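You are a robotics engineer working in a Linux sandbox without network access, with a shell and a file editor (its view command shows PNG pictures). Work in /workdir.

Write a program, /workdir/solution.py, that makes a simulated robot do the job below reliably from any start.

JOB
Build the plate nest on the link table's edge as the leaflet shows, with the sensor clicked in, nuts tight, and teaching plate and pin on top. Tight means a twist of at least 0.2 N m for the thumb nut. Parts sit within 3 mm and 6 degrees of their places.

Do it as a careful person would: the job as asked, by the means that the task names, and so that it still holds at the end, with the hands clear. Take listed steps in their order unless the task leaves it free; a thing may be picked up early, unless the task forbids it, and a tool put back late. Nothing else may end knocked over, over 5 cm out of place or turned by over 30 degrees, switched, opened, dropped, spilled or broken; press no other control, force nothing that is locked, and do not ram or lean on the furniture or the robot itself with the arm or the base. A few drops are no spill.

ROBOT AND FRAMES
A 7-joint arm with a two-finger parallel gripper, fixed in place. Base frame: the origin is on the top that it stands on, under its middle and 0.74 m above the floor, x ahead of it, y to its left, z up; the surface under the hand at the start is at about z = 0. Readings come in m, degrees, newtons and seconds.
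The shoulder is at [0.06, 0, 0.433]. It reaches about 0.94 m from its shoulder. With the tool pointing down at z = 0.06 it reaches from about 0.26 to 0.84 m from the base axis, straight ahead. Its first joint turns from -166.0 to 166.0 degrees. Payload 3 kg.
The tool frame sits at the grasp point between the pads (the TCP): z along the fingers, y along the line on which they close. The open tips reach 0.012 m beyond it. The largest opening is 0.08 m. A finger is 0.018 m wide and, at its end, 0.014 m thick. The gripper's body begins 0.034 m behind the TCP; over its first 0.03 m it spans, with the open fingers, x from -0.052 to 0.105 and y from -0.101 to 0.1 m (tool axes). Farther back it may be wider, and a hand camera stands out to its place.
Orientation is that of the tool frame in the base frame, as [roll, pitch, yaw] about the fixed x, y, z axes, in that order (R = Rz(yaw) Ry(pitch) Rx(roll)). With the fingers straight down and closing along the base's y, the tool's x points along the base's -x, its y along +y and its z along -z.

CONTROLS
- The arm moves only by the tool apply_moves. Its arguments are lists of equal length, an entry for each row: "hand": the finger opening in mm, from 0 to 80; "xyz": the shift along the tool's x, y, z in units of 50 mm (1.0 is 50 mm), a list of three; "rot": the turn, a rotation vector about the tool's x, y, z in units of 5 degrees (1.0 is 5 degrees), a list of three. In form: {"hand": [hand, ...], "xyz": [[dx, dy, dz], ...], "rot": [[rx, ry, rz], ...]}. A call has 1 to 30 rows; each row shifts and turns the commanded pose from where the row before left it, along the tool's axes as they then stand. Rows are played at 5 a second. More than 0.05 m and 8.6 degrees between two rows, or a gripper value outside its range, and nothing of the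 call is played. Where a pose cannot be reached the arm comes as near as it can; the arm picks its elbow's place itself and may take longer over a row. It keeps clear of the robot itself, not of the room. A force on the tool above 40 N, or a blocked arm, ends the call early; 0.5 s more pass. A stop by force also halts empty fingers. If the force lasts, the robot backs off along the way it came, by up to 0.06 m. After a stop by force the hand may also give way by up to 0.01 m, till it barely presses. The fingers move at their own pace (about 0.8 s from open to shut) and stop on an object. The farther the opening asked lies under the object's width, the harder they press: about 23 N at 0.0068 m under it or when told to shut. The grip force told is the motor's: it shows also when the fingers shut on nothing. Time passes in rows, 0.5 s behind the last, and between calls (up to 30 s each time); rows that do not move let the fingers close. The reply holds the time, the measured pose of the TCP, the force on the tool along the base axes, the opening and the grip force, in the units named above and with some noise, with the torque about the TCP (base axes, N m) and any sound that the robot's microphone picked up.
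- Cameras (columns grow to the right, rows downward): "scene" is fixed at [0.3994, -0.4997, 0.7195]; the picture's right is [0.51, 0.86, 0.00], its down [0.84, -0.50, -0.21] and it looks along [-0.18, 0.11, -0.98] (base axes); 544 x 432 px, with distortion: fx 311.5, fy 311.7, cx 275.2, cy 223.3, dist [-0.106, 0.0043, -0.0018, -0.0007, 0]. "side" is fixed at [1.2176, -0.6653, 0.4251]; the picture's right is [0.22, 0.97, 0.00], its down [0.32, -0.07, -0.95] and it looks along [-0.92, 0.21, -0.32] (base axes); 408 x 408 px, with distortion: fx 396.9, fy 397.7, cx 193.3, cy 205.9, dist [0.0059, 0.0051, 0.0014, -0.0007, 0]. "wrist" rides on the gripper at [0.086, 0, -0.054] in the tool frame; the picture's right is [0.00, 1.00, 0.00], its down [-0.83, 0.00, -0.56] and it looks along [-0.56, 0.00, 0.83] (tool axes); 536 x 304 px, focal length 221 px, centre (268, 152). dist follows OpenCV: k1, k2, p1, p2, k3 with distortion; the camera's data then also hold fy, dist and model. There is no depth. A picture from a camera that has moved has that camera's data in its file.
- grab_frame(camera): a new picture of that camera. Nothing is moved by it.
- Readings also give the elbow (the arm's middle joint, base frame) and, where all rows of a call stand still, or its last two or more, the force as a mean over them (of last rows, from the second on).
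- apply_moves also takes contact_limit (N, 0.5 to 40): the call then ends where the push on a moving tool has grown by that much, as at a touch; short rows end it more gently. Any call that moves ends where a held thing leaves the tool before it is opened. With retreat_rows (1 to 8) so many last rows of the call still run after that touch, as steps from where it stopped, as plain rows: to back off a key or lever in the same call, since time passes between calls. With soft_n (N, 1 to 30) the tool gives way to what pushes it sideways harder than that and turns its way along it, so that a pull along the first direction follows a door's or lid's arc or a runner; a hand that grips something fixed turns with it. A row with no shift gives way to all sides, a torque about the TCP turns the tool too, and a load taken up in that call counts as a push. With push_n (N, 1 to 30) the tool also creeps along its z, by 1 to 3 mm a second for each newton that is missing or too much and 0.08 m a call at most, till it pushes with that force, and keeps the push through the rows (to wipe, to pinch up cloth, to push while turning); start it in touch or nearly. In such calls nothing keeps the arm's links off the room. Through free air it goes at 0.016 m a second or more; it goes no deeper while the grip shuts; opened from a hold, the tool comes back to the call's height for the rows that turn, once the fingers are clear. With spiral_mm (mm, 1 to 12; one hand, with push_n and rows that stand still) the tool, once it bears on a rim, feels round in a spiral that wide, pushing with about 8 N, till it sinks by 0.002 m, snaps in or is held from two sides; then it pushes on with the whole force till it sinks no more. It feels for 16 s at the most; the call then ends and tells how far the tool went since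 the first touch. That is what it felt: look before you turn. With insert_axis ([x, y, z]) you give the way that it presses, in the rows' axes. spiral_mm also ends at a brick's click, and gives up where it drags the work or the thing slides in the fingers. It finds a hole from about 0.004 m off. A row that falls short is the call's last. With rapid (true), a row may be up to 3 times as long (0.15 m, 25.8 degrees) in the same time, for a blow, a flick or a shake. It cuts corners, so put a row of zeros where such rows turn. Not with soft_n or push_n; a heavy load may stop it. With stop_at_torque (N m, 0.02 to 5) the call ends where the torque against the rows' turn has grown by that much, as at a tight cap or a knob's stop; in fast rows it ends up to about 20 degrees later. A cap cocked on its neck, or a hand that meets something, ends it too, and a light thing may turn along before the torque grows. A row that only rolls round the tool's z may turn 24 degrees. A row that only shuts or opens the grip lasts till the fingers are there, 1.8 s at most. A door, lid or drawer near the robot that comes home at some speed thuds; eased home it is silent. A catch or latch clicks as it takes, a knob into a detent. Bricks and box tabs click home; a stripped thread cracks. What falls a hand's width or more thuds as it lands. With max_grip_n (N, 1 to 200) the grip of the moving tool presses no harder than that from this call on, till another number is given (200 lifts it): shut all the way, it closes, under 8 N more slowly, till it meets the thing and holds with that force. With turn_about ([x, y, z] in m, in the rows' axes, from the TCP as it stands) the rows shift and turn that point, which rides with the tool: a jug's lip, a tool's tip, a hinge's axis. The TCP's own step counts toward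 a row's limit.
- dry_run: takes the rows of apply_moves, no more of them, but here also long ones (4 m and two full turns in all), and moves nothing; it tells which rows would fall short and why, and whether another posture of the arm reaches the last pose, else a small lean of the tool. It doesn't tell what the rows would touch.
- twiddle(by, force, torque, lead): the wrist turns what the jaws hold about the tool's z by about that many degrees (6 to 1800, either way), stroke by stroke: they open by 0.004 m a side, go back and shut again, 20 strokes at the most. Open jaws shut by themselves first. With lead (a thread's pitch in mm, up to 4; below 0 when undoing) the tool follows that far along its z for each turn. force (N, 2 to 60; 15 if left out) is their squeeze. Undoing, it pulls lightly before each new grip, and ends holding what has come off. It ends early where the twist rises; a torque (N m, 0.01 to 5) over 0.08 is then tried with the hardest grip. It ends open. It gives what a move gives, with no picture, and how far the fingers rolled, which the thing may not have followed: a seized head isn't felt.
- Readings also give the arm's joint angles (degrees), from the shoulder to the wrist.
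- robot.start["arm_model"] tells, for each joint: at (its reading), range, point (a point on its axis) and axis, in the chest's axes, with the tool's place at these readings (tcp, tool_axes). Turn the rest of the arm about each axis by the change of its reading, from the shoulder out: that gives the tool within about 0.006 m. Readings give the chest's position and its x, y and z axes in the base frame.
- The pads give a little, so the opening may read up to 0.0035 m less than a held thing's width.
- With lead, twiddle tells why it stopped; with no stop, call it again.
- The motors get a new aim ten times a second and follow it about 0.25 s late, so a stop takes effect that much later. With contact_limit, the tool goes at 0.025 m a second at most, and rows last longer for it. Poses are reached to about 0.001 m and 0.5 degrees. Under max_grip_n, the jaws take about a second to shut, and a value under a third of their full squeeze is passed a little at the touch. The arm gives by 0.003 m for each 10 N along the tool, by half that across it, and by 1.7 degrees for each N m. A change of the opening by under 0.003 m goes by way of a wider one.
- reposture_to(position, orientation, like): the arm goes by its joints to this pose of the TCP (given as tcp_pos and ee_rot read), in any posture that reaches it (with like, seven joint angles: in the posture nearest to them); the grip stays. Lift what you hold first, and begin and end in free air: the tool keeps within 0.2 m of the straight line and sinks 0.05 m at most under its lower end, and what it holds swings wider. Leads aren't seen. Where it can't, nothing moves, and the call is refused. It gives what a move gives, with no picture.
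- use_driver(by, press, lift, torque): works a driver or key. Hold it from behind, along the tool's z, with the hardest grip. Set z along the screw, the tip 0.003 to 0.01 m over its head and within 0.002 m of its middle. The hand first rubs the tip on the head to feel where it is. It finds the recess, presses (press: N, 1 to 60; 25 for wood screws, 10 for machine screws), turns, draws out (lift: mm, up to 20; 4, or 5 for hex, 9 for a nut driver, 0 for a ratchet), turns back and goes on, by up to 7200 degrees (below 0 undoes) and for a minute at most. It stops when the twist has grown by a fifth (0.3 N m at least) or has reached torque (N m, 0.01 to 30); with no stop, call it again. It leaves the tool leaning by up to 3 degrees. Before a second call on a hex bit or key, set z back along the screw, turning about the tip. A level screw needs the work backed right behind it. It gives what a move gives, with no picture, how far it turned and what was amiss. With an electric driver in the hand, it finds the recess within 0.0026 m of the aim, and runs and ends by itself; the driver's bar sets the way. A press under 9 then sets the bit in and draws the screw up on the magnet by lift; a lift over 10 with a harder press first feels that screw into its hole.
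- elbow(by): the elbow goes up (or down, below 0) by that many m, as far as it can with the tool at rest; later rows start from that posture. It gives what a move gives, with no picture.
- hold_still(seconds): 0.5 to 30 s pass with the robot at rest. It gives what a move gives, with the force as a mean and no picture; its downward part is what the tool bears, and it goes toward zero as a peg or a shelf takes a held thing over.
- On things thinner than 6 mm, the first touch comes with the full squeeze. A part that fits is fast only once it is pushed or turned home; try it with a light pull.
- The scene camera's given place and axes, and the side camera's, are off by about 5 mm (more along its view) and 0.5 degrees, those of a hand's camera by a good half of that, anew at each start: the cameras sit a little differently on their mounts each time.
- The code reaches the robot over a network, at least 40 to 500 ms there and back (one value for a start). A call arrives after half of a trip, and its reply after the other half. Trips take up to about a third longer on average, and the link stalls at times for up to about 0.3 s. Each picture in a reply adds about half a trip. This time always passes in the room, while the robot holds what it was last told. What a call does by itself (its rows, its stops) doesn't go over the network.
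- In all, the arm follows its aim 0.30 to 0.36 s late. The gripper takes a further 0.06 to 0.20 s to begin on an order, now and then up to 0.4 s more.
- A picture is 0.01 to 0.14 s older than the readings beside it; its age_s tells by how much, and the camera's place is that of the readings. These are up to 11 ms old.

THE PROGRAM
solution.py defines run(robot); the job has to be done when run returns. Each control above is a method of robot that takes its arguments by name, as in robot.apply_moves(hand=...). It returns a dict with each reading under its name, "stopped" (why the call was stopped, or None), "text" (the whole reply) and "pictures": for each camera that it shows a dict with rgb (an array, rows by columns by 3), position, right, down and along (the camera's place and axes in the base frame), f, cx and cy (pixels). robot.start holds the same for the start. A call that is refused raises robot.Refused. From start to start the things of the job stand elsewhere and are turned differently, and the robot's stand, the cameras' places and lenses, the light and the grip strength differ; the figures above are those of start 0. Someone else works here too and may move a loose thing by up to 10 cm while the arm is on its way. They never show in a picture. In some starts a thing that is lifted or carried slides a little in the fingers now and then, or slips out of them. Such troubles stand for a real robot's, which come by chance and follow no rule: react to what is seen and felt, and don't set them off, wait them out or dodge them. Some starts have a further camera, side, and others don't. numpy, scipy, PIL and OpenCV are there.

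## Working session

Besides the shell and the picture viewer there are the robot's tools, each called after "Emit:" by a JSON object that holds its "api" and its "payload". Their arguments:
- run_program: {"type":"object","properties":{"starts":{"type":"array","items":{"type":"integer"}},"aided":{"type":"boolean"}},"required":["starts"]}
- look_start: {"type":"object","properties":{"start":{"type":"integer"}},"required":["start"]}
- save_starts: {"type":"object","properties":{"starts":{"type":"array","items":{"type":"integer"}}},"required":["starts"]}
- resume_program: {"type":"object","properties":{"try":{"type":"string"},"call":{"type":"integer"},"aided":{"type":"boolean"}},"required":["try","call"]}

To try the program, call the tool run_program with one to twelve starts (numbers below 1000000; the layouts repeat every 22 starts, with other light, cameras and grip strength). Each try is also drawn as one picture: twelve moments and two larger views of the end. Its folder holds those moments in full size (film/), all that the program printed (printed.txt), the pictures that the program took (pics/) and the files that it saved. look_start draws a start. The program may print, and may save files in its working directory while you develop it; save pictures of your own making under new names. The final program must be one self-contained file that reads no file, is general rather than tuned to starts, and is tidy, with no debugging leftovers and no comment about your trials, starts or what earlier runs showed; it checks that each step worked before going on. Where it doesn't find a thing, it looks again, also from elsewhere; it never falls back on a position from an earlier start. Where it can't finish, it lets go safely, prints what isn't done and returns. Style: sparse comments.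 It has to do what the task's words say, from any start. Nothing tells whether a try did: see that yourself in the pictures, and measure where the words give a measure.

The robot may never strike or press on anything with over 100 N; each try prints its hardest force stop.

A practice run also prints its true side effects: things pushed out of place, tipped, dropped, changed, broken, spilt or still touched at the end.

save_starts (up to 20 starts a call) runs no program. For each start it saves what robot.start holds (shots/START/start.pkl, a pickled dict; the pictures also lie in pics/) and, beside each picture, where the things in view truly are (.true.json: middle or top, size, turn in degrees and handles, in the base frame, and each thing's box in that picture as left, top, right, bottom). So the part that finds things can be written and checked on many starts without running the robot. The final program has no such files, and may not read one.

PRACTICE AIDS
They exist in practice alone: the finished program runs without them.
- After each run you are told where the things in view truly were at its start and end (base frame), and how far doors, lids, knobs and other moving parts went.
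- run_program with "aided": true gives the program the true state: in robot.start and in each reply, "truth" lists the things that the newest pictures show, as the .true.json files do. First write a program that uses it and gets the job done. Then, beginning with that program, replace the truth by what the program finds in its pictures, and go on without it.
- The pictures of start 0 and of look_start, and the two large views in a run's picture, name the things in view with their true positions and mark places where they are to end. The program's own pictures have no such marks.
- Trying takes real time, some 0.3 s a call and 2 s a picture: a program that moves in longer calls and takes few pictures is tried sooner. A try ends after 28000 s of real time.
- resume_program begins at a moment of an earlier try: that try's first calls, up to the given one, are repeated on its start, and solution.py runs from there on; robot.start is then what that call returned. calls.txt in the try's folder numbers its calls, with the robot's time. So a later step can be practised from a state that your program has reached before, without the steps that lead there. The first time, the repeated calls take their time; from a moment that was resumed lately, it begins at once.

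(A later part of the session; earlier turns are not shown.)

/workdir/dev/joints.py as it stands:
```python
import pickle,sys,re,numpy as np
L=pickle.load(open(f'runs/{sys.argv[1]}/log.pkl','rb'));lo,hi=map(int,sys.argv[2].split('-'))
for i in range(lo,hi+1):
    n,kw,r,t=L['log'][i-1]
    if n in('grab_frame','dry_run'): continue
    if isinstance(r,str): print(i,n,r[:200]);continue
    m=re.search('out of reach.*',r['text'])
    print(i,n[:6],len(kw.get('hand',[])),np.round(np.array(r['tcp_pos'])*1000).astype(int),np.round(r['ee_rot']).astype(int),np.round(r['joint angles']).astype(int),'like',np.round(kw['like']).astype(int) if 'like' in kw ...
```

```bash
cd /workdir && cat src/g_look.py
```

```text
# ---------------------------------------------------------------- moving about and looking

PATIENCE = 100  # pictures for one part


class Trouble(Exception):
    """A step went wrong and has to be begun afresh."""


class Replan(Exception):
    """Things do not lie quite as the plan had them."""


class Hopeless(Exception):
    """The job cannot be finished."""


class Explorer:
    """Moves the hand through free space and keeps the scene up to date from its pictures."""

    def __init__(self, robot):
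        self.robot, self.arm, self.lens, self.scene = robot, Arm(robot), Lens(), Scene()
        self.optics = robot.start['pictures']['wrist']
        self.overview = View(robot.start['pictures']['scene'], Lens(), self.arm.pose, self.arm.gap, fixed=True)
        self.scene.add_table(self.overview)
        self.views, self.held, self.last_seen, self.patience = [], None, {}, PATIENCE

    def room(self, *but):
        return Room(self.scene.known(self.held, *but), self.arm.model)

    def floor(self):
        """Until the tall things are known the hand stays above them."""
        return 0.33 if self.scene.leaflet.pose is None or self.scene.link.pose is None else 0.0

    def route(self, goal, opening, like=None):
        """The lowest way whose last stretch the arm should manage, else the lowest of all."""
        room, doubtful = self.room(), None
        width = self.arm.gap if self.held else max(opening, self.arm.gap)
        for route in room.routes(self.arm, goal, width, self.held, self.floor(), like, self.scene.cut_off):
            if room.can_follow(*route[-1], goal, like):
                return route
            doubtful = doubtful or route
        return doubtful

    def follow(self, route, opening):
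        """False if the arm has risen into quite another posture than the route goes on from."""
        arm, (rise, expected) = self.arm, route[0]
        if distance(rise, arm.pose) > 2 * MM or opening != arm.opening:
            self.move([rise], opening)
            if np.abs(arm.joints - expected).max() > 80 * DEG:
                return False
        for pose, joints in route[1:]:
            try:
                arm.reposture(pose, joints)
            except self.robot.Refused:
                between = [arm.model.forward(q)[0] for q in np.linspace(arm.joints, joints, 9)[1:-1]]
                arm.play(between + [pose] * 3, step=0.03)
            if arm.reading['stopped'] or distance(arm.pose, pose) > 0.02:
                arm.aim = arm.pose
                raise Trouble(arm.complaint())
        return True

    def travel(self, goal, opening=None, like=None, onward=()):
        """Goes to the goal, in a posture from which the arm can also get through the onward poses."""
        arm, dead_ends = self.arm, self.scene.dead_ends
        opening = arm.opening if opening is None else opening
        try:
            for route in itertools.takewhile(bool, (self.route(goal, opening, like) for _ in range(5))):
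                if not self.follow(route, opening):
                    continue
                if arm.can_play([goal, *onward]):
                    self.move([goal] * (3 if distance(arm.aim, goal) > 0.1 * MM else 0))
                    dead_ends.clear()
                    return
                note('DEAD END', (arm.pose[:3, 3] / MM).round(), (arm.joints / DEG).round())
                dead_ends.append(arm.pose)
            raise Trouble('there is no free way for the arm')
        except Trouble:
            dead_ends.append(goal)
            raise

    def move(self, poses, opening=None, **options):
        if not self.arm.play(poses, opening, **options):
            raise Trouble(self.arm.complaint())

    def look(self):
        self.patience -= 1
        if self.patience < 0:
            raise Hopeless('more looking brings nothing')
        if self.held:
            self.held.pose = self.arm.pose @ self.held.grip
        picture = self.robot.grab_frame(camera='wrist')['pictures']['wrist']
        view = View(picture, self.lens, self.arm.pose, self.arm.gap + 2 * bool(self.held))
        self.views = self.views[-19:] + [view]
        return view

    def viewpoints(self, aim, ranges):
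        """Sights of a point from all round."""
        for span, pitch, yaw in itertools.product(ranges, (30, 5), range(0, 360, 40)):
            camera = self.lens.camera(tool_pose((0, 0, 0), yaw * DEG, pitch * DEG))
            place = aim - span * unit(camera[:3, 2] - 0.12 * camera[:3, 1]) - camera[:3, 3]
            place[2] = max(place[2], self.floor())
            tool = tool_pose(place, yaw * DEG, pitch * DEG)
            yield Sight(self.optics, self.lens.camera(tool), tool, 80)

    def visit(self, sights, worth):
        """Takes a picture from the best of the sights that the arm can get to."""
        arm, room, options = self.arm, self.room(), []
        for value, sight in sorted(((worth(s), s) for s in sights), key=lambda pair: -pair[0]):
            joints = room.posture(sight.tool) if value > 0 and room.hand_gap(sight.tool, 80) > 14 * MM else None
            if joints is not None:
                options.append((value / (1 + 0.08 * np.abs(joints - arm.joints).sum()), sight.tool))
            if len(options) == 8:
                break
        for _, tool in sorted(options, key=lambda option: -option[0]):
            if not self.scene.cut_off(tool) and self.route(tool, 80):
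                self.travel(tool, 80)
                return self.look()
        return None

    def look_closer(self, thing):
        spots, others = apply(thing.pose, thing.spots), self.scene.known(thing)
        before = [unit(view.eye - thing.centre) for view in self.views if view.shows(spots, others).mean() > 0.5]

        def worth(sight):
            ray = sight.eye - thing.centre
            novelty = min([np.linalg.norm(unit(ray) - earlier) for earlier in before] + [0.6])
            return sight.shows(spots, others).mean() ** 2 * (0.2 + novelty) / np.linalg.norm(ray)

        span = 0.15 + 1.5 * thing.shape.radius
        return self.visit(self.viewpoints(thing.centre, (span, span + 0.06)), worth)

    def look_further(self, centre, radius, span):
        """Looks at the stretch of table that has been seen least."""
        scene, shoulder = self.scene, self.arm.model.shoulder
        cells = disc(0.9, 0.03) + (shoulder[0], shoulder[1], 0.015)
        cells = cells[scene.inland(cells) > 0]
        for thing in scene.known():
            cells = cells[thing.bulk.depth(apply(inverse(thing.pose), cells)) > 3 * MM]
        tall = [t for t in scene.known() if t.shape.radius > (0.07 if t.seated else 0.12)]

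        def seen(sight):
            return sight.shows(cells, tall) * (0.4 / np.linalg.norm(cells - sight.eye, axis=1)) ** 2

        need = np.exp(-1.5 * sum(map(seen, self.views), np.zeros(len(cells))))
        need /= 1 + (np.linalg.norm((cells - centre)[:, :2], axis=1) / radius) ** 4
        cells, need = cells[need > 0.03 * need.max()], need[need > 0.03 * need.max()]
        nearby = np.linalg.norm(cells[::3, None] - cells, axis=2) < 0.35 * span
        aims = distinct(cells[::3][np.argsort(-(nearby @ need))], 0.4 * span)[:3]
        sights = [sight for aim in aims for sight in self.viewpoints(aim, [span])]
        return self.visit(sights, lambda sight: need @ np.minimum(seen(sight), 1))

    def locate(self, thing, fits, fallen):
        """Gives a thing the best place that the pictures offer, and tells how well it fits."""
        key = thing.kind, thing.colour
        if key not in fits:
            views = self.views + [self.overview] * (thing is self.scene.leaflet)
            fits[key] = self.scene.fits(thing, views, fallen, self.last_seen.get(thing))
        for fit in fits[key]:
            if fit.likely and self.scene.room_for(thing, fit.pose):
                thing.pose = fit.pose
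                return fit
        return None

    def confirm(self, thing, fits, fallen):
        """Finds a thing; where the pictures leave a doubt it looks from nearer."""
        doubted = []
        for _ in range(4):
            thing.pose = None
            fit = self.locate(thing, fits, fallen)
            note(thing, fit)
            if fit is None or sum(distance(fit.pose, pose) < 0.012 for pose in doubted) > 1:
                return
            if fit.sure and (doubted or upright(fit.pose) and not fallen):
                return
            doubted.append(fit.pose)
            if self.look_closer(thing):
                fits.clear()
            elif fit.sure or thing not in self.scene.parts or (fallen and thing not in self.last_seen):
                return
            elif fallen:
                self.scene.letdowns += [(thing.kind, thing.centre)] * 3
            else:
                break
        thing.pose = None

    def survey(self, things, centre, radius, fallen=False):
        """Looks over the table till these things are found, or more pictures bring nothing."""
        for count in range(14):
            fits = {}
            for thing in self.scene.missing():
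                if thing in things and self.views:
                    self.confirm(thing, fits, thing in self.scene.parts and (fallen or count % 3 == 2))
            if all(thing.pose is not None for thing in things):
                return True
            wide = count % 4 == 3 if fallen else count < 6
            view = self.look_further(centre, radius * (1 + count / 6), 0.4 if wide or self.floor() else 0.23)
            if view:
                self.scene.add_table(view)
        return False

    def explore(self):
        scene, leaflet = self.scene, self.scene.leaflet
        guess = max(scene.link_fits([self.overview]), key=lambda fit: fit.score, default=None)
        centre = guess.pose[:3, 3] if guess and guess.likely else self.arm.pose[:3, 3]
        note('guess', guess)
        if not self.survey([scene.link, leaflet], centre, 0.3):
            raise Trouble('the link table and the leaflet were not both found')
        self.calibrate()
        self.survey(scene.missing(), scene.link.centre, 0.42)
        leaflet.pose = polish(leaflet, leaflet.pose, self.views, scene.known(leaflet), LYING, spread=4).pose

    def calibrate(self):
        """Learns how the camera sits from pictures of the link table with only the last joint turned."""
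        link, views, room = self.scene.link, [], self.room()
        place = apply(link.pose, (0, 0, 0.155))
        outward = np.arctan2(*(place - self.arm.model.shoulder)[1::-1])
        for roll in (-190, -100, -10, 80):
            tool = tool_pose(place, outward + (180 - roll) * DEG)
            if room.hand_gap(tool, 80) > 13 * MM and room.posture(tool) is not None:
                self.travel(tool, 80)
                views.append(self.look())
        for spread in (12, 20, 8):
            calibrate(self.lens, link, views, self.scene.known(link), spread)
            if Fit(link, link.pose, views, self.scene.known(link)).edge > 0.45:
                break
        for view in self.views:
            view.place(self.lens.camera(view.tool))
        note('mount', (self.lens.mount[:3] / MM).round(2), (self.lens.mount[3:] / DEG).round(2), [Fit(link, link.pose, [view], self.scene.known(link)) for view in views])
```

```bash
cd /workdir && cat src/i_build.py
```

```text
# ---------------------------------------------------------------- building

PITCH = 1 * MM / (2 * np.pi)
TIGHT, ENOUGH = 0.28, 0.23  # N m; a weak grip slips before the first


def loose(part):
    """The further leeway of a part that leans on something."""
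    return leeway_of(0, 0, 2, 3, 3, 0) * (part.slant(part.pose) > 0.5 * DEG)


class Builder(Explorer):
    def __init__(self, robot):
        super().__init__(robot)
        self.named = {part.name: part for part in self.scene.parts}
        self.tight, self.parted, self.nudges = set(), set(), []

    def seat(self, part):
        """The thing that a part goes onto, and the part's place in that thing's frame."""
        rank = [other for other in self.scene.parts if other.kind == part.kind].index(part)
        if part.kind == 'guide':
            i, j = CORNERS[rank]
            socket = shift(i * GUIDE_X * MM, j * GUIDE_Y * MM, -2 * MM)
            return self.named['deck'], socket @ turn(z=np.arctan2(j, i) - 45 * DEG)
        if part.kind == 'nut':
            height = DECK_Z if part in self.tight else THREAD_Z
            return self.scene.link, shift(SIDES[rank] * STUD_X * MM, 0, height * MM)
        if part.kind == 'plate':
            return self.named['deck'], shift(z=31.2 * MM)
        if part.kind == 'pin':
            return self.named['plate'], shift(z=10.8 * MM)
        return self.scene.link, shift(z={'sensor': LINK_Z, 'spacer': BRACKET_Z, 'deck': DECK_Z - 10}[part.kind] * MM)

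    def goal(self, part):
        base, local = self.seat(part)
        return (base.pose if base.seated or base is self.scene.link else self.goal(base)) @ local

    def planner(self, part, *absent):
        return Planner(self.scene, self.arm.model, part, self.scene.known(part, *absent))

    def planner_in_turn(self, part, tidied=False):
        """A planner that sees the parts before this one in their places; unless tidied, also where they lie now."""
        earlier = [other for other in self.scene.parts[:self.scene.parts.index(part)] if not other.seated]
        things = self.scene.known(part, *earlier * tidied) + [other.at(self.goal(other)) for other in earlier]
        return Planner(self.scene, self.arm.model, part, things)

    def forget(self, part):
        self.last_seen[part], part.pose, part.seated = part.centre, None, False

    def lose(self, part, reason):
        self.forget(part)
        raise Trouble(f'the {part} {reason}')

    def miss(self, part, grasp, reason):
        self.scene.bumps.append(grasp.tool)
        self.views = []
        self.lose(part, reason)

    def find(self, part):
        """Looks for a part, first in its seat if it was last seen near there."""
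        last, goal = self.last_seen.get(part), self.goal(part)
        if last is not None and part is self.undone()[0] and np.linalg.norm((last - goal[:3, 3])[:2]) < 0.04:
            part.pose = goal
            fit = self.look_closer(part) and self.seat_fit(part, leeway_of(3, 3, 3, 4, 4, 4))
            note('in seat?', fit)
            there = bool(fit) and fit.edge > 0.36 and fit.present
            part.seated = there and part.kind != 'sensor' and self.home(part, fit)
            part.pose = goal if part.seated else fit.pose if there else None
        found = self.survey([part], self.scene.link.centre if last is None else last, 0.12, fallen=True)
        self.last_seen.pop(part, None)
        return found

    def neighbours(self, part):
        """The loose parts close to a part, the nearest first."""
        apart = {t: distance(t.pose, part.pose) for t in self.scene.known(part) if t in self.scene.parts}
        return sorted((t for t in apart if apart[t] < 0.15 and not t.seated), key=apart.get)

    def look_again(self, part):
        """Corrects the places of a part and its loose neighbours by a new picture; tells how far the part was off."""
        earlier = [] if part.standing(part.pose) else self.scene.nearest(self.views, part.centre)[:2]
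        self.views = []
        views, before = [self.look()], part.pose

        def nearby(thing):
            moves = disc(8 * MM, 2 * MM)
            return search(thing, [thing.pose], moves, 2 * MM, views, self.scene.known(thing), LYING + loose(thing))

        for thing in self.neighbours(part):
            if views[0].shows(apply(thing.pose, thing.spots), self.scene.known(thing)).mean() > 0.8:
                fit = nearby(thing)
                thing.pose = fit.pose if fit.present and fit.edge > 0.35 else thing.pose
                if fit.gone:
                    note('GONE', thing, fit)
                    self.forget(thing)
        others, leeway = self.scene.known(part), LYING + loose(part)
        fits = [nearby(part), polish(part, before, views, others, leeway)]
        if max(fit.edge for fit in fits) < 0.27:
            elsewhere = self.scene.fits(part, views, False)
            fits += [fit for fit in elsewhere if fit.edge > 0.35 and self.scene.room_for(part, fit.pose)]
        fit = max(fits, key=lambda fit: (fit.present, fit.score))
        if earlier:
            joints = [polish(part, pose, earlier + views, others, leeway, spread=3) for pose in (before, fit.pose)]
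            joint = max(joints, key=lambda joint: joint.score)
            if judge(part, joint.pose, views, others)[0] > 0.7 * fit.edge:
                fit, self.views = joint, earlier + views
        note('hover', part, fit, len(self.views), ((fit.pose - before)[:3, 3] / MM).round(1))
        if not fit.present:
            self.scene.letdowns.append((part.kind, part.centre))
            self.lose(part, 'is not where it was')
        part.pose = fit.pose
        return part.pose @ inverse(before)

    def holding(self):
        return self.arm.gap > self.held.width - 6

    def check_hold(self):
        if not self.holding():
            raise Trouble(f'the {self.held} has left the fingers')

    def close_in(self, part, grasp, cost):
        """Gets the fingers round a part, provided that the grasp still has a finite cost after a close look."""
        arm, (hover, knee) = self.arm, grasp.approach
        self.travel(grasp.tool @ hover, grasp.opening, grasp.like, [grasp.tool @ knee, grasp.tool, grasp.tool @ knee])
        planned, grasp.tool = grasp.tool, self.look_again(part) @ grasp.tool
        if distance(planned, grasp.tool) > 5 * MM or angle_between(planned, grasp.tool) > 20 * DEG \
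                or cost(self.planner(part), grasp) == np.inf:
            raise Replan
        free = arm.play([grasp.tool @ grasp.approach[1], grasp.tool, grasp.tool], grasp.opening, contact_limit=6)
        if not free and distance(arm.pose, grasp.tool) > 2.5 * MM:
            self.miss(part, grasp, 'could not be got at')
        view, others = self.look(), self.scene.known(part)
        fit = polish(part, part.pose, self.views, others, leeway_of(2, 2, 0.6, 0.01, 0.01, 3) + loose(part))
        note('at', part, fit, ((fit.pose - part.pose)[:3, 3] / MM).round(1), 'arm', ((inverse(grasp.tool) @ arm.pose)[:3, 3] / MM).round(1))
        best = best_way_round(part, fit, self.views, others, LYING + loose(part), 0.06)
        newest = Fit(part, best.pose, [view], others)
        if not best.present or (newest.gone and newest.pixels > 150):
            self.views = [view]
            self.lose(part, 'is not between the fingers')
        part.pose = best.pose
        if best is not fit:
            note('other way', best)
            raise Trouble(f'the {part} lies another way round')

    def grab(self, part, grasp, cost):
        arm = self.arm
        self.close_in(part, grasp, cost)
        if not arm.play([arm.aim] * 2, 0) or abs(arm.gap - grasp.width + 0.5) > 3.5:
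            note('gap', arm.gap)
            arm.grip(max(grasp.opening, arm.gap + 3))
            self.miss(part, grasp, 'was missed')
        note('gap', round(arm.gap, 1), arm.reading['finger_force'])
        seen, middle = shift(y=grasp.offset) @ inverse(arm.pose) @ part.pose, apply(grasp.grip, part.shape.centre)
        swing = about(middle, turn(y=rotvec(seen @ inverse(grasp.grip))[1]))
        part.grip = shift(*(apply(seen, part.shape.centre) - middle) * (1, 0, 1)) @ swing @ grasp.grip
        self.held, self.views, part.seated, part.width = part, [], False, grasp.width

    def take(self, part, grasp):
        self.grab(part, grasp, Planner.taking)
        start = raised(self.arm.aim, 2 * MM)
        out = shift(*grasp.exit) @ start
        self.move([start, out, raised(out, 0.05)], step=0.02, contact_limit=15)
        self.check_hold()

    def check_grip(self, view):
        """Finds how the held part sits in the fingers; it may have slid down or swung."""
        part, tool, others = self.held, self.arm.pose, self.scene.known(self.held)
        self.check_hold()
        firm, steps = leeway_of(1, 1, 0.5, 1, 1, 1.5), np.arange(-12, 13, 2) * MM
        swings = [tool @ turn(y=angle * DEG) @ part.grip for angle in range(-24, 25, 4)]
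        sags = grid([0], [0], np.arange(-15, -1, 1.5) * MM)
        fits = [(0.0, polish(part, part.pose, [view], others, firm)),
                (0.06, search(part, [part.pose], sags, 1.5 * MM, [view], others, firm)),
                (0.17, search(part, swings, grid(steps, [0], steps) @ tool[:3, :3].T, 2 * MM, [view], others,
                              leeway_of(3, 0.7, 3, 1, 5, 1.5), tool[:3, :3]))]
        fit = fits[np.argmax([fit.edge - handicap for handicap, fit in fits])][1]
        note('grip', 'SLID' * (fit is not fits[0][1]), *[f'e{f.edge:.2f} {twist_of(inverse(tool) @ f.pose, part.grip, part)}' for _, f in fits])
        part.pose, part.grip = fit.pose, inverse(tool) @ fit.pose

    def let_go(self, part):
        arm = self.arm
        self.held, self.views = None, []
        self.scene.give_berth(wide=True)
        part.pose = arm.pose @ part.grip
        self.move([arm.aim], part.width + 8)
        self.retreat(raised(arm.aim, 2 * MM), 0.055)

    def retreat(self, clear, length):
        if not self.arm.play([clear, backed(clear, length)], step=0.02):
            self.back_off()

    def set_down(self, part, goal):
        self.travel(raised(goal @ inverse(part.grip), 0.03))
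        self.check_grip(self.look())
        tool, early = goal @ inverse(part.grip), 3 * MM + 0.1 * part.shape.radius
        self.move([raised(tool, 0.02), raised(tool, early + 3 * MM)], contact_limit=5)
        self.arm.play([raised(tool, -3 * MM)], step=1.5 * MM, contact_limit=2.5)
        note('down', ((self.arm.pose - tool)[:3, 3] / MM).round(1))
        self.check_hold()
        if self.arm.pose[2, 3] > tool[2, 3] + early:
            raise Trouble(f'the {part} did not come down on the table')
        self.let_go(part)
        part.pose = goal
        if part.slant(goal) > 2 * DEG:
            self.forget(part)
        elif not upright(goal):
            self.look_closer(part)

    def line_up(self, part, goal):
        """Brings the held part just over its seat, by one picture of both; gives the tool's pose when it is in."""
        base, entry = self.seat(part)[0], ENTRY[part.kind] * MM
        self.travel(raised(goal @ inverse(part.grip), entry + 0.02))
        for _ in range(3):
            view, expected = self.look(), goal @ inverse(part.grip)
            self.check_grip(view)
            seen = polish(base, base.pose, [view], self.scene.known(base), leeway_of(1.2, 1.2, 1, 0.2, 0.2, 1))
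            tool = seen.pose @ inverse(base.pose) @ goal @ inverse(part.grip)
            note('base', base, seen, ((seen.pose - base.pose)[:3, 3] / MM).round(1))
            if distance(tool, expected) < 2.5 * MM and angle_between(tool, expected) < 3 * DEG:
                break
            if self.planner(part).leaving(part, goal, entry) == np.inf:
                raise Trouble(f'the {part} sits awry in the fingers')
            self.move([raised(tool, entry + 0.012)] * 3, contact_limit=6)
        self.move([raised(tool, entry + 6 * MM), raised(tool, entry + 2.5 * MM)], step=6 * MM)
        return tool

    def insert(self, part, goal):
        arm, tool = self.arm, self.line_up(part, goal)
        arm.sounds = []
        for _ in range(4):
            before = arm.pose[2, 3]
            arm.press(7 if part.kind == 'nut' else 11, spiral_mm=4)
            short = arm.pose[2, 3] - tool[2, 3]
            note('press', ((arm.pose - tool)[:3, 3] / MM).round(1), arm.sounds)
            self.check_hold()
            if short < 2.2 * MM or before - arm.pose[2, 3] < 1.5 * MM:
                break
        if short > 3 * MM and not (part.kind == 'sensor' and 'snap' in arm.sounds[-1:]):
            raise Trouble(f'the {part} does not go in')
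        if part.kind == 'sensor' and not self.clicked():
            raise Trouble('the sensor does not click in')
        self.let_go(part)
        part.pose = self.goal(part)
        self.check_seat(part)

    def clicked(self):
        """Whether the sensor was heard to snap in, or else holds against a light pull."""
        arm = self.arm
        if 'snap' not in arm.sounds[-1:]:
            arm.press(22)
            arm.play([raised(arm.aim, 1.5 * MM)] * 3)
        if 'snap' in arm.sounds[-1:]:
            return True
        holds = not arm.play([raised(arm.aim, 5 * MM)], step=0.5 * MM, contact_limit=2.5)
        arm.press(11)
        return holds or 'snap' in arm.sounds[-1:]

    def seat_fit(self, part, leeway):
        """How the part sits in its seat, or on the way down to it."""
        others, goal = self.scene.known(part), self.goal(part)
        moves = grid([0], [0], np.arange(3, ENTRY[part.kind] + 5, 1.5) * MM)
        down = polish(part, goal, self.views, others, leeway_of(0.7, 0.7, 1, 1.5, 1.5, 2))
        proud = search(part, [goal], moves, 1.5 * MM, self.views, others, leeway)
        note('seat', part, down, ((down.pose - goal)[:3, 3] / MM).round(1), round(angle_between(down.pose, goal) / DEG, 1), f'proud e{proud.edge:.2f}', ((proud.pose - goal)[:3, 3] / MM).round(1))
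        return best_way_round(part, proud if down.edge < 0.65 * proud.edge else down, self.views, others, leeway,
                              0.1 if part.kind == 'nut' else 0.05)

    def home(self, part, fit):
        goal = self.goal(part)
        off = (fit.pose - goal)[:3, 3]
        plain = fit.edge > (0.14 if part.colour == 'steel' else 0.24)
        return plain and max(np.hypot(*off[:2]), off[2]) < 2.5 * MM and angle_between(fit.pose, goal) < 4.5 * DEG

    def check_seat(self, part, afresh=False):
        """Looks whether the part is in its place; in doubt, also from other sides."""
        part.pose = self.goal(part)
        overhead = unit(self.lens.camera(self.arm.pose)[:3, 3] - part.centre)[2] > 0.55
        for attempt in range(3):
            if (overhead and not afresh and not attempt) or not self.look_closer(part):
                self.look()
            fit = self.seat_fit(part, leeway_of(1, 1, 3, 2, 2, 2))
            part.seated = self.home(part, fit)
            if part.seated:
                return
        if fit.edge < 0.3:
            self.lose(part, 'is not in its place')
        part.pose = fit.pose
        raise Trouble(f'the {part} is not right down in its place')

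    def tighten(self, nut):
        """Spins a nut down its stud in strokes, slowly for the last turn, then step by step up to the torque."""
        arm, link = self.arm, self.scene.link
        seat = link.pose @ shift(*self.seat(nut)[1][:2, 3], DECK_Z * MM)
        yaw, stroke = self.planner(nut).stroke(seat)
        if stroke < 40 * DEG:
            raise Hopeless('there is no room to turn the nuts')
        left = max(nut.pose[2, 3] - seat[2, 3], 0)

        def tool(angle):
            return tool_pose(seat[:3, 3] + (NUT_GRIP + max(left, 0)) * UP, yaw - angle)

        self.travel(raised(tool(0), 0.035), NUT_OPEN + 4)
        self.move([tool(0)] * 2, contact_limit=6)
        angle, stalls, strains = 0.0, 0, 0
        while left > -4 * MM and stalls < 30:
            if angle > stroke - 5 * DEG:
                self.move([arm.aim], NUT_OPEN)
                self.move([tool(angle)])
                arm.roll(-angle, 0, 23 * DEG)
                angle = 0.0
            if arm.opening:
                self.move([arm.aim], 0)
                if abs(arm.gap - HOLDS['nut'].width) > 4:
                    self.move([arm.aim], NUT_OPEN)
                    self.lose(nut, 'is not on its stud')
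            before = arm.aim
            if stalls:
                step = 4 * DEG
                arm.roll(step, 0, 2.5 * DEG)
            else:
                fast = left > 1 * MM
                step = min(stroke - angle, (left - 0.9 * MM) / PITCH if fast else 140 * DEG)
                if not arm.roll(step, PITCH * step, (23 if fast else 5) * DEG, stop_at_torque=0.12):
                    step, stalls = (rotvec(inverse(before) @ arm.aim)[2] + 0.3) % (2 * np.pi) - 0.3, -3
            angle, left, torque = angle + step, left - PITCH * step, arm.reading['wrist_torque'][2]
            note('turn', round(step / DEG), f'left {left / MM:.1f}', torque, ((arm.pose - tool(angle))[:3, 3] / MM).round(1), arm.reading['ft_force'], arm.reading.get('heard', ''))
            nut.pose = raised(seat, max(left, 0))
            strains += torque > 0.19
            if torque >= np.interp(strains, (4, 12), (TIGHT, ENOUGH)):
                break
            stalls = stalls + 1 if stalls < 0 or torque > 0.09 else 0
        self.move([arm.aim], NUT_OPEN + 4)
        self.move([raised(arm.aim, 0.05)], step=0.02)
        self.views = []
        self.tight.add(nut)
        try:
            self.check_seat(nut)
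            if torque < ENOUGH:
                raise Trouble(f'the {nut} does not get tight')
        except Trouble:
            self.tight.remove(nut)
            nut.seated = nut.pose is not None
            raise

    def reach_for(self, part, tool):
        """Shuts the fingers short of a pose by the part, and corrects that pose by a close look."""
        self.travel(backed(tool, HOVER), 30, onward=[tool])
        corrected = self.look_again(part) @ tool
        if distance(corrected, tool) > 4 * MM:
            raise Replan
        self.move([self.arm.aim], 0)
        return corrected

    def leave(self, part, moved):
        """Takes the fingertips away from a part that they have moved."""
        part.pose, self.views = shift(*moved[:2, 3]) @ part.pose, []
        self.forget(part)
        self.retreat(shift(*-2 * MM * unit(moved[:3, 3])) @ raised(self.arm.aim, 5 * MM), HOVER)

    def slide(self, part, tool, way):
        """Draws a part along the table under a fingertip."""
        arm, tool = self.arm, self.reach_for(part, tool)
        self.move([raised(tool, 0.02), raised(tool, 6 * MM)], contact_limit=5)
        arm.play([raised(tool, -4 * MM)], step=1.5 * MM, contact_limit=3)
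        arm.press(8, way * min(1, 0.1 / np.linalg.norm(way)))
        note('slid', ((arm.pose - tool)[:3, 3] / MM).round(1), (way / MM).round())
        self.leave(part, arm.pose - tool)

    def nip(self, part, grasp, way):
        """Draws a part along the table in a light pinch."""
        arm = self.arm
        self.close_in(part, grasp, Planner.reaching)
        drop = min(3 * MM - apply(part.pose, part.shape.corners)[:, 2].min(), 0)
        if arm.play([arm.aim] * 4, 0, max_grip_n=7) and arm.gap > 3:
            there = shift(*way) @ raised(arm.aim, 0.5 * MM)
            arm.play([there, raised(there, drop)], step=0.01, contact_limit=8)
        note('nipped', arm.gap, ((arm.pose - grasp.tool)[:3, 3] / MM).round(1), (way / MM).round())
        arm.grip(min(arm.gap + 12, grasp.opening), max_grip_n=200)
        self.leave(part, arm.pose - grasp.tool)

    def push(self, part, tool, way):
        arm, tool = self.arm, self.reach_for(part, tool)
        if arm.play([backed(tool, 0.03), backed(tool, 0.01), tool], contact_limit=5):
            arm.play([shift(*way) @ tool], step=5 * MM, contact_limit=8)
        note('pushed', ((arm.pose - tool)[:3, 3] / MM).round(1), (way / MM).round())
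        self.leave(part, arm.pose - tool)

    def drag(self, part, grasp, moves):
        """Draws a part along the table by a corner."""
        self.grab(part, grasp, Planner.reaching)
        start = raised(self.arm.aim, 0.5 * MM)
        self.arm.play([move @ start for move in moves[::-2][::-1]])
        note('dragged', self.arm.gap, self.arm.reading['ft_force'])
        self.let_go(part)
        self.look_again(part)

    def bring_out(self, part, direct=np.inf):
        """Moves a part to where it will be handy, if that is safer than the direct way; tells whether it did."""
        now, later, seat = self.planner(part), self.planner_in_turn(part), self.goal(part)
        plan = now.to_stopover(part.pose, np.eye(4), later, seat, min(direct - 2.5, 14))
        if direct == np.inf and not upright(part.pose):
            for rest in part.sides(part.pose) + list(filter(upside_down, part.rests)) * bool(upside_down(part.pose)):
                plan = plan if plan.grasp else now.to_stopover(part.pose, rest, later, seat, 14)
        drag = now.drag(part.pose, later, seat) if min(direct, plan.cost) > 9 else None
        note('OUT', part, round(plan.cost, 1), plan.grasp and (plan.grasp.tows, plan.grasp.family[2:], plan.grasp.offset), drag and ('drag', drag[0].family, twist_of(drag[1][-1] @ part.pose, part.pose, part)))
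        if drag:
            self.drag(part, *drag)
        elif plan.grasp:
            self.take(part, plan.grasp)
            self.set_down(part, plan.goal)
        return bool(drag or plan.grasp)

    def nudge(self, part):
        """Shifts a part that cannot be lifted from where it is; tells whether it did."""
        now, later = self.planner(part), self.planner_in_turn(part)
        slide = functools.partial(now.slide, seat=self.goal(part))
        plans = {self.slide: slide, self.nip: now.nip, self.push: now.push}
        futile = [act for act, place in self.nudges if np.linalg.norm(place - part.centre) < 0.01]
        for act in sorted(plans, key=futile.count):
            steps, place = plans[act](part.pose, later), part.centre
            note('NUDGE', part, act.__name__, steps and (round(lean(getattr(steps[0], 'tool', steps[0]))), (steps[1] / MM).round()))
            if steps:
                act(part, *steps)
                self.nudges.append((act, place))
                return True
        return False

    def make_room(self, part, any_one=False):
        """Moves the loose neighbour that keeps the hand from a part, or any one; tells whether it did."""
        for other in [other for other in self.neighbours(part) if (part, other) not in self.parted][:3]:
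            if (any_one or self.planner(part, other).takes(part.pose)) and self.bring_out(other):
                self.parted.add((part, other))
                return True
        return False

    def clear_way(self):
        """Parts that would be hard to take in their turn are moved out before the nest stands in the way."""
        for part in self.scene.parts[2:]:
            if part.pose is not None and not part.seated:
                direct = self.planner_in_turn(part, tidied=True).to_seat(part.pose, self.goal(part)).cost
                if direct > 6.5 and not self.bring_out(part, direct) and direct == np.inf:
                    if self.make_room(part):
                        self.bring_out(part)
                    else:
                        self.nudge(part)

    def advance(self, part):
        """One step towards having the part in its place."""
        if part.seated:
            return self.tighten(part)
        if part.pose is None:
            if not self.find(part) and not self.survey([part], self.scene.link.centre, 0.4, fallen=True):
                raise Hopeless(f'the {part} is nowhere to be seen within reach')
            return None
        plan = self.planner(part).to_seat(part.pose, self.goal(part))
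        note('PLAN', part, round(plan.cost, 1), plan.grasp and (plan.grasp.family[2:], plan.grasp.offset))
        if plan.cost > 7 and self.bring_out(part, plan.cost):
            return None
        if plan.grasp:
            self.take(part, plan.grasp)
            return self.insert(part, plan.goal)
        if self.make_room(part):
            return None
        if self.scene.wide:
            return self.scene.give_berth(wide=False)
        if self.nudge(part) or self.make_room(part, any_one=True):
            return None
        self.scene.letdowns.append((part.kind, part.centre))
        return self.lose(part, 'cannot be reached')

    def back_off(self):
        """Gets the hand, and what it still holds, into free space."""
        arm, part = self.arm, self.held
        if part:
            part.pose = arm.pose @ part.grip
            if not self.holding():
                self.held, self.views = None, []
                self.forget(part)
        for _ in range(4):
            if self.room().margin(arm.pose, arm.gap, self.held) > 13 * MM:
                break
            arm.play([raised(arm.aim, 0.025) if self.held else backed(arm.aim, 0.025)], step=0.0125)

    def put_away(self):
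        """Sets the held part down in the open."""
        part = self.held
        planner = self.planner(part)
        for rest in part.rests:
            for stop, _ in planner.stopovers(self.arm.pose[:3, 3], rest):
                cost, goal = planner.best_leaving(part, stop, 0)
                if cost < 7:
                    return self.set_down(part, goal)
        raise Hopeless(f'there is no place to set the {part} down')

    def deliver(self, again):
        """For a part still in hand after a trouble: to its seat once more if it is due, else onto the table."""
        part = self.held
        self.check_grip(self.look())
        cost, goal = self.planner(part).best_leaving(part, self.goal(part), ENTRY[part.kind] * MM)
        if again and part is self.undone()[0] and part.width == HOLDS[part.kind].width and cost < 9:
            self.insert(part, goal)
        else:
            self.put_away()
            if part.kind == 'plate' and part is self.undone()[0]:
                self.review_guides()

    def review_guides(self):
        for guide in self.scene.parts:
            if guide.kind == 'guide':
                self.views = []
                self.check_seat(guide, afresh=True)

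    def undone(self):
        return [part for part in self.scene.parts if not part.seated or (part.kind == 'nut' and part not in self.tight)]

    def build(self):
        self.explore()
        self.work(False)

    def work(self, cleared):
        tries = collections.Counter()
        while self.undone():
            part = self.undone()[0]
            tries[part] += 1
            if tries[part] == 1:
                self.patience, self.scene.letdowns = PATIENCE, []
            if tries[part] > 30:
                raise Hopeless(f'the {part} could not be fitted')
            checkpoint(self)
            try:
                if self.held:
                    self.deliver(tries[part] % 3)
                elif set(self.last_seen) - {part}:
                    self.find(next(lost for lost in self.last_seen if lost is not part))
                elif not cleared:
                    self.clear_way()
                    cleared = True
                else:
                    self.advance(part)
            except Replan:
                continue
            except Trouble as trouble:
                print(f'Trying again: {trouble}.')
                note('TROUBLE', trouble)
                self.back_off()

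    def withdraw(self):
        """Sets down what the hand still holds, in the open or else straight below, and gets the hand clear."""
        arm, self.patience = self.arm, PATIENCE
        self.back_off()
        try:
            if self.held:
                self.put_away()
        except (Hopeless, Trouble, self.robot.Refused):
            if self.held and self.holding():
                arm.play([raised(arm.aim, -arm.aim[2, 3])], contact_limit=3)
                arm.grip(arm.gap + 8)
            self.held = None
        self.back_off()
        arm.play([raised(arm.aim, 0.06)], step=0.02)


def run(robot):
    builder = Builder(robot)
    try:
        builder.build()
    except (Hopeless, Trouble, robot.Refused) as reason:
        print(f'Stopping: {reason}.')
    builder.withdraw()
    undone = builder.undone()
    print('Not done: ' + ', '.join(map(str, undone)) if undone else 'The plate nest is built.')
```

```bash
cd /workdir && cat dev/x_187.py dev/resume.py dev/rec.py dev/off.py dev/calls.py; python3 dev/joints.py 042_start187 1-30; python3 dev/joints.py 042_start187 90-110
```

```text
def run(robot):
    b=resumed(robot,'040_start187',163);p=b.named['second nut']
    undone=b.undone
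    b.undone=lambda:[] if p.seated else undone()
    try: b.work(True)
    except Hopeless as e: print('Stop',e)
    b.withdraw();print(b.undone())
def resumed(robot,run,state):
    old=pickle.load(open(f'/workdir/runs/{run}/log.pkl','rb'))['start'];now=robot.start
    robot.start=old;b=Builder(robot);b.arm.take(now,rebase=True)
    st=pickle.load(open(f'/workdir/runs/{run}/state{state}.pkl','rb'));s=b.scene
    for t in [s.link,s.leaflet,s.holder]+s.parts:
        t.pose,t.grip,t.seated=st['things'][t.name]
        if t.name==st['held']: b.held=t;t.width=st.get('width') or HOLDS[t.kind].width
    s.table=st['table'];b.lens.__dict__.update(st['lens']);b.arm.opening=st['opening']
    b.tight={b.named[n] for n in st.get('tight',[])};b.last_seen={b.named[n]:p for n,p in st.get('last',{}).items()}
    return b
import pickle,time,traceback,glob,os
LOG=open('notes.txt','w');LOUD=False
T0=[time.time(),None]
def note(*a):
    r=T0[1]
    print(f'[{len(r.log)}]' if r else '',*a,flush=True,file=LOG)
    if LOUD: print(f'[{len(r.log)}]' if r else '',*a,flush=True)
def twist_of(a,b,part):
    return ((apply(a,part.shape.centre)-apply(b,part.shape.centre))/MM).round(1).tolist()+(rotvec(a@inverse(b))/DEG).round(1).tolist()
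def checkpoint(b):
    s=b.scene
    pickle.dump(dict(things={t.name:(t.pose,t.grip,t.seated) for t in [s.link,s.leaflet,s.holder]+s.parts},table=s.table,lens=b.lens.__dict__,
      held=b.held and b.held.name,tight=[t.name for t in b.tight],last={t.name:p for t,p in b.last_seen.items()},opening=b.arm.opening,width=b.held and b.held.width),open(f'state{len(T0[1].log)}.pkl','wb'))
class Recorder:
    def __init__(s,robot): s.robot,s.start,s.Refused,s.log=robot,robot.start,robot.Refused,[]
    def __getattr__(s,name):
        def call(**kw):
            t=time.process_time()
            try: r=getattr(s.robot,name)(**kw)
            except s.Refused as e:
                s.log.append((name,kw,str(e),t));note('REFUSED',name,str(e)[:200]);raise
            s.log.append((name,kw,r,t))
            if r.get('stopped'): note('STOP',name,str(r['stopped'])[:140])
            return r
        return call
_run=run
def run(robot):
    r=Recorder(robot);T0[1]=r
    try: _run(r)
    except Exception: traceback.print_exc(file=__import__('sys').stdout)
    finally:
        pickle.dump(dict(start=r.start,log=r.log),open('log.pkl','wb'));print('cpu',round(time.process_time()),'real',round(time.time()-T0[0]),'calls',len(r.log))
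from data import *
import load,time
def note(*a): print('   ',*a)
def twist_of(a,b,part): return ((apply(a,part.shape.centre)-apply(b,part.shape.centre))/MM).round(1).tolist()
load.note=note;load.twist_of=twist_of
class Fake:
    Refused=Exception
    def __init__(s,start): s.start=start
def builder(run,call):
    L=pickle.load(open(f'/workdir/runs/{run}/log.pkl','rb'))
    b=Builder(Fake(L['start']));b.scene=state_of(run,call);b.named={p.name:p for p in b.scene.parts}
    b.tight={p for p in b.scene.parts if p.kind=='nut' and p.seated}
    for n in('drag','slide','take','set_down','push','nip'): f=lambda *a,n=n:print('    DO',n);f.__name__=n;setattr(b,n,f)
    return b
def stuck(run,call,name,calls):
    b=builder(run,call);p=b.named[name];f=f'/tmp/pose_{run}_{call}.npy'
    if not os.path.exists(f):
        p.pose=None;V=[view_of(run,c) for c in calls]
        np.save(f,next(x for x in b.scene.fits(p,V,True,V[-1].on_plane(V[-1].centre,0)[0]) if x.likely and b.scene.room_for(p,x.pose)).pose)
    p.pose=np.load(f);return b,p
CASES=[('021_start21',52,'sensor',(49,51)),('021_start8',753,'pin',(750,752)),('021_start19',99,'spacer',(96,98)),('021_start8',37,'sensor',(34,36))]
from data import *
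import sys
np.set_printoptions(suppress=True,linewidth=200)
L=pickle.load(open(f'/workdir/runs/{sys.argv[1]}/log.pkl','rb'))['log']
for a in sys.argv[2:]:
  lo,hi=(a.split('-')*2)[:2]
  for i in range(int(lo),int(hi)+1):
    n,kw,r,t=L[i-1]
    if n=='grab_frame' or isinstance(r,str): print(i,n,r if isinstance(r,str) else '');continue
    T=reading_pose(r)
    print(i,n[:6],len(kw.get('hand',[])),{k:v for k,v in kw.items() if k not in('hand','xyz','rot','position','orientation','like','insert_axis')},f"t{r['time']:.1f}",(T[:3,3]/MM).round(1),'z',T[:3,2].round(2),'F',r['ft_force'],'T',r['wrist_torque'],'gap',round(r['finger_gap']/MM,1),r.get('heard',''),(r['stopped'] or '')[:60])
2 apply_ 3 [ 264 -203  121] [-180    0   75] [-41  15 -10 171 -24  -6  78] like   
3 repost 0 [ 265 -199  120] [180   0  75] [-15  18 -10 162  83   3  -3] like [-15  18 -11 162  82   3  -2]  
5 apply_ 5 [ 166 -200   80] [180   0  75] [-13  30 -25 160 122  14 -53] like   
7 apply_ 3 [ 163 -198   13] [180   0  75] [-11  47 -24 153 133  24 -58] like   
9 apply_ 2 [ 163 -198   13] [180   0  75] [-11  47 -24 153 133  24 -58] like   
10 apply_ 5 [ 164 -198   66] [180   0  75] [-12  34 -25 159 126  17 -55] like   
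14 apply_ 5 [ 286 -196  240] [180   0  75] [  78   56 -101  168   72   59   17] like   
91 repost 0 [ 207 -208  159] [-156   -3   67] [ 46  45 -76 162  55  53  26] like [ 46  44 -76 162  54  52  26]  
92 repost 0 [ 214 -201  115] [-150  -11   67] [ 12  30 -50 156  35  44  36] like [ 13  31 -50 156  36  44  36]  
93 repost 0 [ 290 -249  132] [-162  -13   72] [-19  19 -25 150  18  37  44] like [-19  19 -25 150  18  37  45]  
94 repost 0 [ 351 -366  240] [180   0  75] [-51   6  -1 144   0  30  54] like [-52   6   0 144   0  30  54]  
95 apply_ 5 [ 351 -367  123] [180   0  75] [-50  25  -1 141   1  13  52] like   
97 apply_ 4 [ 351 -367  106] [180   0  75] [-50  28  -1 140   2  11  52] like   
98 apply_ 4 [ 351 -366   98] [180   1  74] [-48  30  -2 140   3  10  52] like   
99 apply_ 1 [ 351 -366   98] [180   1  74] [-48  30  -2 140   3  10  52] like   
100 apply_ 4 [ 347 -363  111] [180   1  74] [-48  27  -3 142   3  11  52] like  stopped in row 4: the force on the tool passed its limit at  
101 apply_ 2 [ 348 -363  137] [-180    1   74] [-47  22  -4 143   3  14  52] like   
103 apply_ 3 [ 348 -363  197] [-180    1   74] [-45  12  -6 145   1  22  54] like   Traceback (most recent call last):
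  File "/workdir/dev/joints.py", line 4, in <module>
    n,kw,r,t=L['log'][i-1]
             ~~~~~~~~^^^^^
IndexError: list index out of range
```

```bash
cd /workdir && python3 - <<'E'
import pickle
L=pickle.load(open('/workdir/runs/042_start187/log.pkl','rb'))['log']
for i in (98,99,100,101):
    n,kw,r,t=L[i-1]
    print(i,n,{k:v for k,v in kw.items()});print(r['text'][:900]);print()
for i in range(11,20):
    n,kw,r,t=L[i-1]
    print(i,n,kw if n=='dry_run' else '', r['text'][:400] if n=='dry_run' else '')
E
cat runs/042_start187/printed.txt | tail -5; tail -12 runs/042_start187/notes.txt; ls runs/042_start187 runs/042_start187/pics | head -50
```

```text
98 apply_moves {'hand': [0.0, 0.0, 0.0, 0.0], 'xyz': [[0.0, 0.0, 0.0], [0.0, 0.0, 0.0], [0.0, 0.0, 0.0], [0.0, 0.0, 0.0]], 'rot': [[0.0, 0.0, 0.0], [0.0, 0.0, 0.0], [0.0, 0.0, 0.0], [0.0, 0.0, 0.0]], 'push_n': 7, 'insert_axis': [0.009002131282148837, -0.0010453590830837808, 0.9999589335851672], 'spiral_mm': 4}
time: 505.1
tcp_pos: [0.3511, -0.366, 0.0985]
ee_rot: [179.9, 0.8, 74.2]
ft_force: [9.2, -3.5, 1.0]
mean force: [0.26, 0.16, 5.54]
wrist_torque: [0.06, 0.13, 0.04]
finger_gap: 0.026
finger_force: 43.6
joint angles: [-48.2, 29.5, -2.4, 140.1, 3.2, 9.9, 52.3]
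elbow: [0.2078, -0.1717, 0.6692]
joints allow a turn about the tool's z of: [110.0, -310.0]
the tool went since the first touch: [0.0001, 0.0001, -0.0002]
chest position: [0.0001, -0.0001, 0.4328]
chest axes: [[1.0, 0.0, 0.0], [0.0, 1.0, 0.0], [0.0, 0.0, 1.0]]

99 apply_moves {'hand': [33.8], 'xyz': [[0.0, 0.0, 0.0]], 'rot': [[0.0, 0.0, 0.0]]}
time: 507.2
tcp_pos: [0.3512, -0.366, 0.0985]
ee_rot: [180.0, 0.8, 74.2]
ft_force: [0.2, -0.1, -0.3]
mean force: [0.23, 0.2, -0.11]
wrist_torque: [-0.02, 0.04, 0.0]
finger_gap: 0.0341
finger_force: 0.1
joint angles: [-48.2, 29.5, -2.5, 140.1, 3.2, 10.0, 52.4]
elbow: [0.2066, -0.1733, 0.6705]
joints allow a turn about the tool's z of: [110.0, -310.0]
chest position: [0.0001, -0.0001, 0.4328]
chest axes: [[1.0, 0.0, 0.0], [0.0, 1.0, 0.0], [0.0, 0.0, 1.0]]

100 apply_moves {'hand': [33.8, 33.8, 33.8, 33.8], 'xyz': [[-0.0005585, 6.98e-05, -0.039996], [-0.0, 0.0, -0.3666667], [0.0, 0.0, -0.3666667], [0.0, 0.0, -0.3666667]], 'rot': [[0.0, 0.0, 0.0], [0.0, 0.0, 0.0], [0.0, 0.0, 0.0], [0.0, 0.0, 0.0]]}
time: 508.8
tcp_pos: [0.3468, -0.3634, 0.1114]
ee_rot: [179.9, 1.0, 74.2]
ft_force: [-0.7, -0.5, 0.5]
wrist_torque: [0.0, 0.04, 0.0]
finger_gap: 0.039
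finger_force: 0.0
joint angles: [-47.9, 26.9, -2.9, 141.8, 3.1, 10.8, 52.2]
elbow: [0.203, -0.1616, 0.677]
joints allow a turn about the tool's z of: [110.0, -310.0]
chest position: [0.0001, -0.0001, 0.4328]
chest axes: [[1.0, 0.0, 0.0], [0.0, 1.0, 0.0], [0.0, 0.0, 1.0]]
stops so far: 1, the hardest at 40 N
stopped in row 4: the force on the tool passed its limit at 40 N (the readings are from after the stop); the commanded pose is now the measured one

101 apply_moves {'hand': [33.8, 33.8], 'xyz': [[-0.0, 0.0, -0.25], [0.0, -0.0, -0.25]], 'rot': [[0.0, 0.0, 0.0], [0.0, 0.0, 0.0]]}
time: 511.0
tcp_pos: [0.3479, -0.3633, 0.1368]
ee_rot: [-180.0, 0.9, 74.2]
ft_force: [-1.1, 0.5, 0.1]
wrist_torque: [0.01, 0.0, 0.02]
finger_gap: 0.0337
finger_force: 0.0
joint angles: [-47.0, 22.5, -3.8, 143.0, 2.9, 14.1, 52.5]
elbow: [0.1912, -0.1498, 0.696]
joints allow a turn about the tool's z of: [110.0, -310.0]
chest position: [0.0001, -0.0001, 0.4328]
chest axes: [[1.0, 0.0, 0.0], [0.0, 1.0, 0.0], [0.0, 0.0, 1.0]]
stops so far: 1, the hardest at 40 N

11 dry_run {'hand': [0.0], 'xyz': [[0.216539, 0.7318745, -1.0739989]], 'rot': [[-0.0200175, 0.0199822, 0.0200174]]} every row is in reach
12 dry_run {'hand': [0.0], 'xyz': [[0.325243, 1.1375633, -1.6739989]], 'rot': [[-0.0200175, 0.0199822, 0.0200174]]} every row is in reach
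13 dry_run {'hand': [0.0], 'xyz': [[0.651355, 2.3546299, -3.4739989]], 'rot': [[-0.0200175, 0.0199822, 0.0200174]]} every row is in reach
14 apply_moves  
15 dry_run {'hand': [0.0], 'xyz': [[0.0541349, 0.0039744, -0.9999016]], 'rot': [[0.0, 0.0, -0.0]]} every row is in reach
16 dry_run {'hand': [0.0], 'xyz': [[0.0558802, 0.0057197, -1.9998986]], 'rot': [[0.0, 0.0, -0.0]]} every row is in reach
17 dry_run {'hand': [0.0], 'xyz': [[0.0572764, 0.007116, -2.7998961]], 'rot': [[0.0, 0.0, -0.0]]} every row is in reach
18 grab_frame  
19 dry_run {'hand': [0.0], 'xyz': [[0.0541349, 0.0039744, -0.9999016]], 'rot': [[0.0, 0.0, -0.0]]} every row is in reach
Trying again: there is no free way for the arm.
Trying again: there is no free way for the arm.
Trying again: there is no free way for the arm.
[]
cpu 8 real 98 calls 103
[78] grip  e0.43 [-0.0, 0.0, 0.0, -0.0, 0.0, 0.0] e0.09 [-0.8, 0.0, 1.2, -0.1, -0.2, -0.0] e0.44 [-0.0, 0.0, 0.0, -0.0, 0.2, 0.0]
[81] TROUBLE there is no free way for the arm
[82] grip  e0.43 [-0.0, 0.0, 0.0, -0.0, 0.0, 0.0] e0.28 [-1.1, 0.0, 1.0, -0.1, -0.1, -0.0] e0.44 [-0.1, -0.0, 0.1, 0.0, 0.2, 0.0]
[85] TROUBLE there is no free way for the arm
[86] grip  e0.42 [0.0, -0.0, -0.0, -0.1, -0.0, 0.0] e0.08 [-0.7, -0.0, 1.2, -0.2, -0.2, 0.0] e0.32 [-4.2, -0.0, 2.6, 0.1, -5.2, -0.0]
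[89] TROUBLE there is no free way for the arm
[90] grip  e0.42 [-0.0, -0.0, 0.0, -0.1, -0.1, 0.0] e0.06 [-0.5, -0.0, 1.3, -0.1, -0.3, 0.0] e0.31 [-4.6, -0.1, 2.8, -0.0, -5.4, -0.0]
[96] grip  e0.37 [-0.1, -0.1, 0.1, 0.0, 0.1, 0.0] e0.07 [-0.2, -0.0, 1.4, 0.1, -0.1, -0.0] e0.26 [-3.8, 0.2, 2.2, 0.2, -2.6, 0.0]
[96] base link table e0.58 c0.87 px806 at [ 349.5 -400.3   -1.1] up1.00 [-0.3 -0.3 -1.1]
[98] press [0.5 1.  1.2] []
[100] STOP apply_moves stopped in row 4: the force on the tool passed its limit at 40 N (the readings are from after the stop); the commanded pose is now the measu
[102] seat second nut e0.49 c0.98 px235 at [ 350.2 -370.    85.8] up1.00 [ 0.3  0.  -0.1] 0.2 proud e0.44 [0.5 0.4 0.8]
runs/042_start187:
calls.txt
film
film.png
log.pkl
notes.txt
pics
printed.txt
solution.py
state0.pkl
state17.pkl
state21.pkl
state25.pkl
state29.pkl
state33.pkl
state37.pkl
state41.pkl
state45.pkl
state49.pkl
state53.pkl
state57.pkl
state61.pkl
state65.pkl
state69.pkl
state73.pkl
state77.pkl
state81.pkl
state85.pkl
state89.pkl

runs/042_start187/pics:
216_wrist.json
216_wrist.png
218_wrist.json
218_wrist.png
229_wrist.json
229_wrist.png
233_wrist.json
233_wrist.png
237_wrist.json
237_wrist.png
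241_wrist.json
241_wrist.png
245_wrist.json
245_wrist.png
249_wrist.json
249_wrist.png
253_wrist.json
253_wrist.png
257_wrist.json
```

```bash
cd /workdir && grep -H "passed its limit" runs/0[2-4]*/notes.txt | cut -c1-150; grep -l "hardest at" runs/0[2-4]*/printed.txt 2>/dev/null | head
```

```text
runs/021_start8/notes.txt:[45] STOP apply_moves stopped in row 26: the force on the tool passed its limit at 40 N (the readings are from after the sto
runs/024_start107/notes.txt:[537] STOP apply_moves stopped in row 5: the force on the tool passed its limit at 55 N (the readings are from after the s
runs/024_start110/notes.txt:[184] STOP apply_moves stopped in row 1: the force on the tool passed its limit at 40 N (the readings are from after the s
runs/031_start132/notes.txt:[52] STOP apply_moves stopped in row 3: the force on the tool passed its limit at 40 N (the readings are from after the st
runs/033_start132/notes.txt:[12] STOP apply_moves stopped in row 20: the force on the tool passed its limit at 40 N (the readings are from after the s
runs/034_start132/notes.txt:[12] STOP apply_moves stopped in row 15: the force on the tool passed its limit at 40 N (the readings are from after the s
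runs/035_start132/notes.txt:[12] STOP apply_moves stopped in row 21: the force on the tool passed its limit at 40 N (the readings are from after the s
runs/035_start132/notes.txt:[42] STOP apply_moves stopped in row 17: the force on the tool passed its limit at 40 N (the readings are from after the s
runs/042_start187/notes.txt:[100] STOP apply_moves stopped in row 4: the force on the tool passed its limit at 40 N (the readings are from after the s
```

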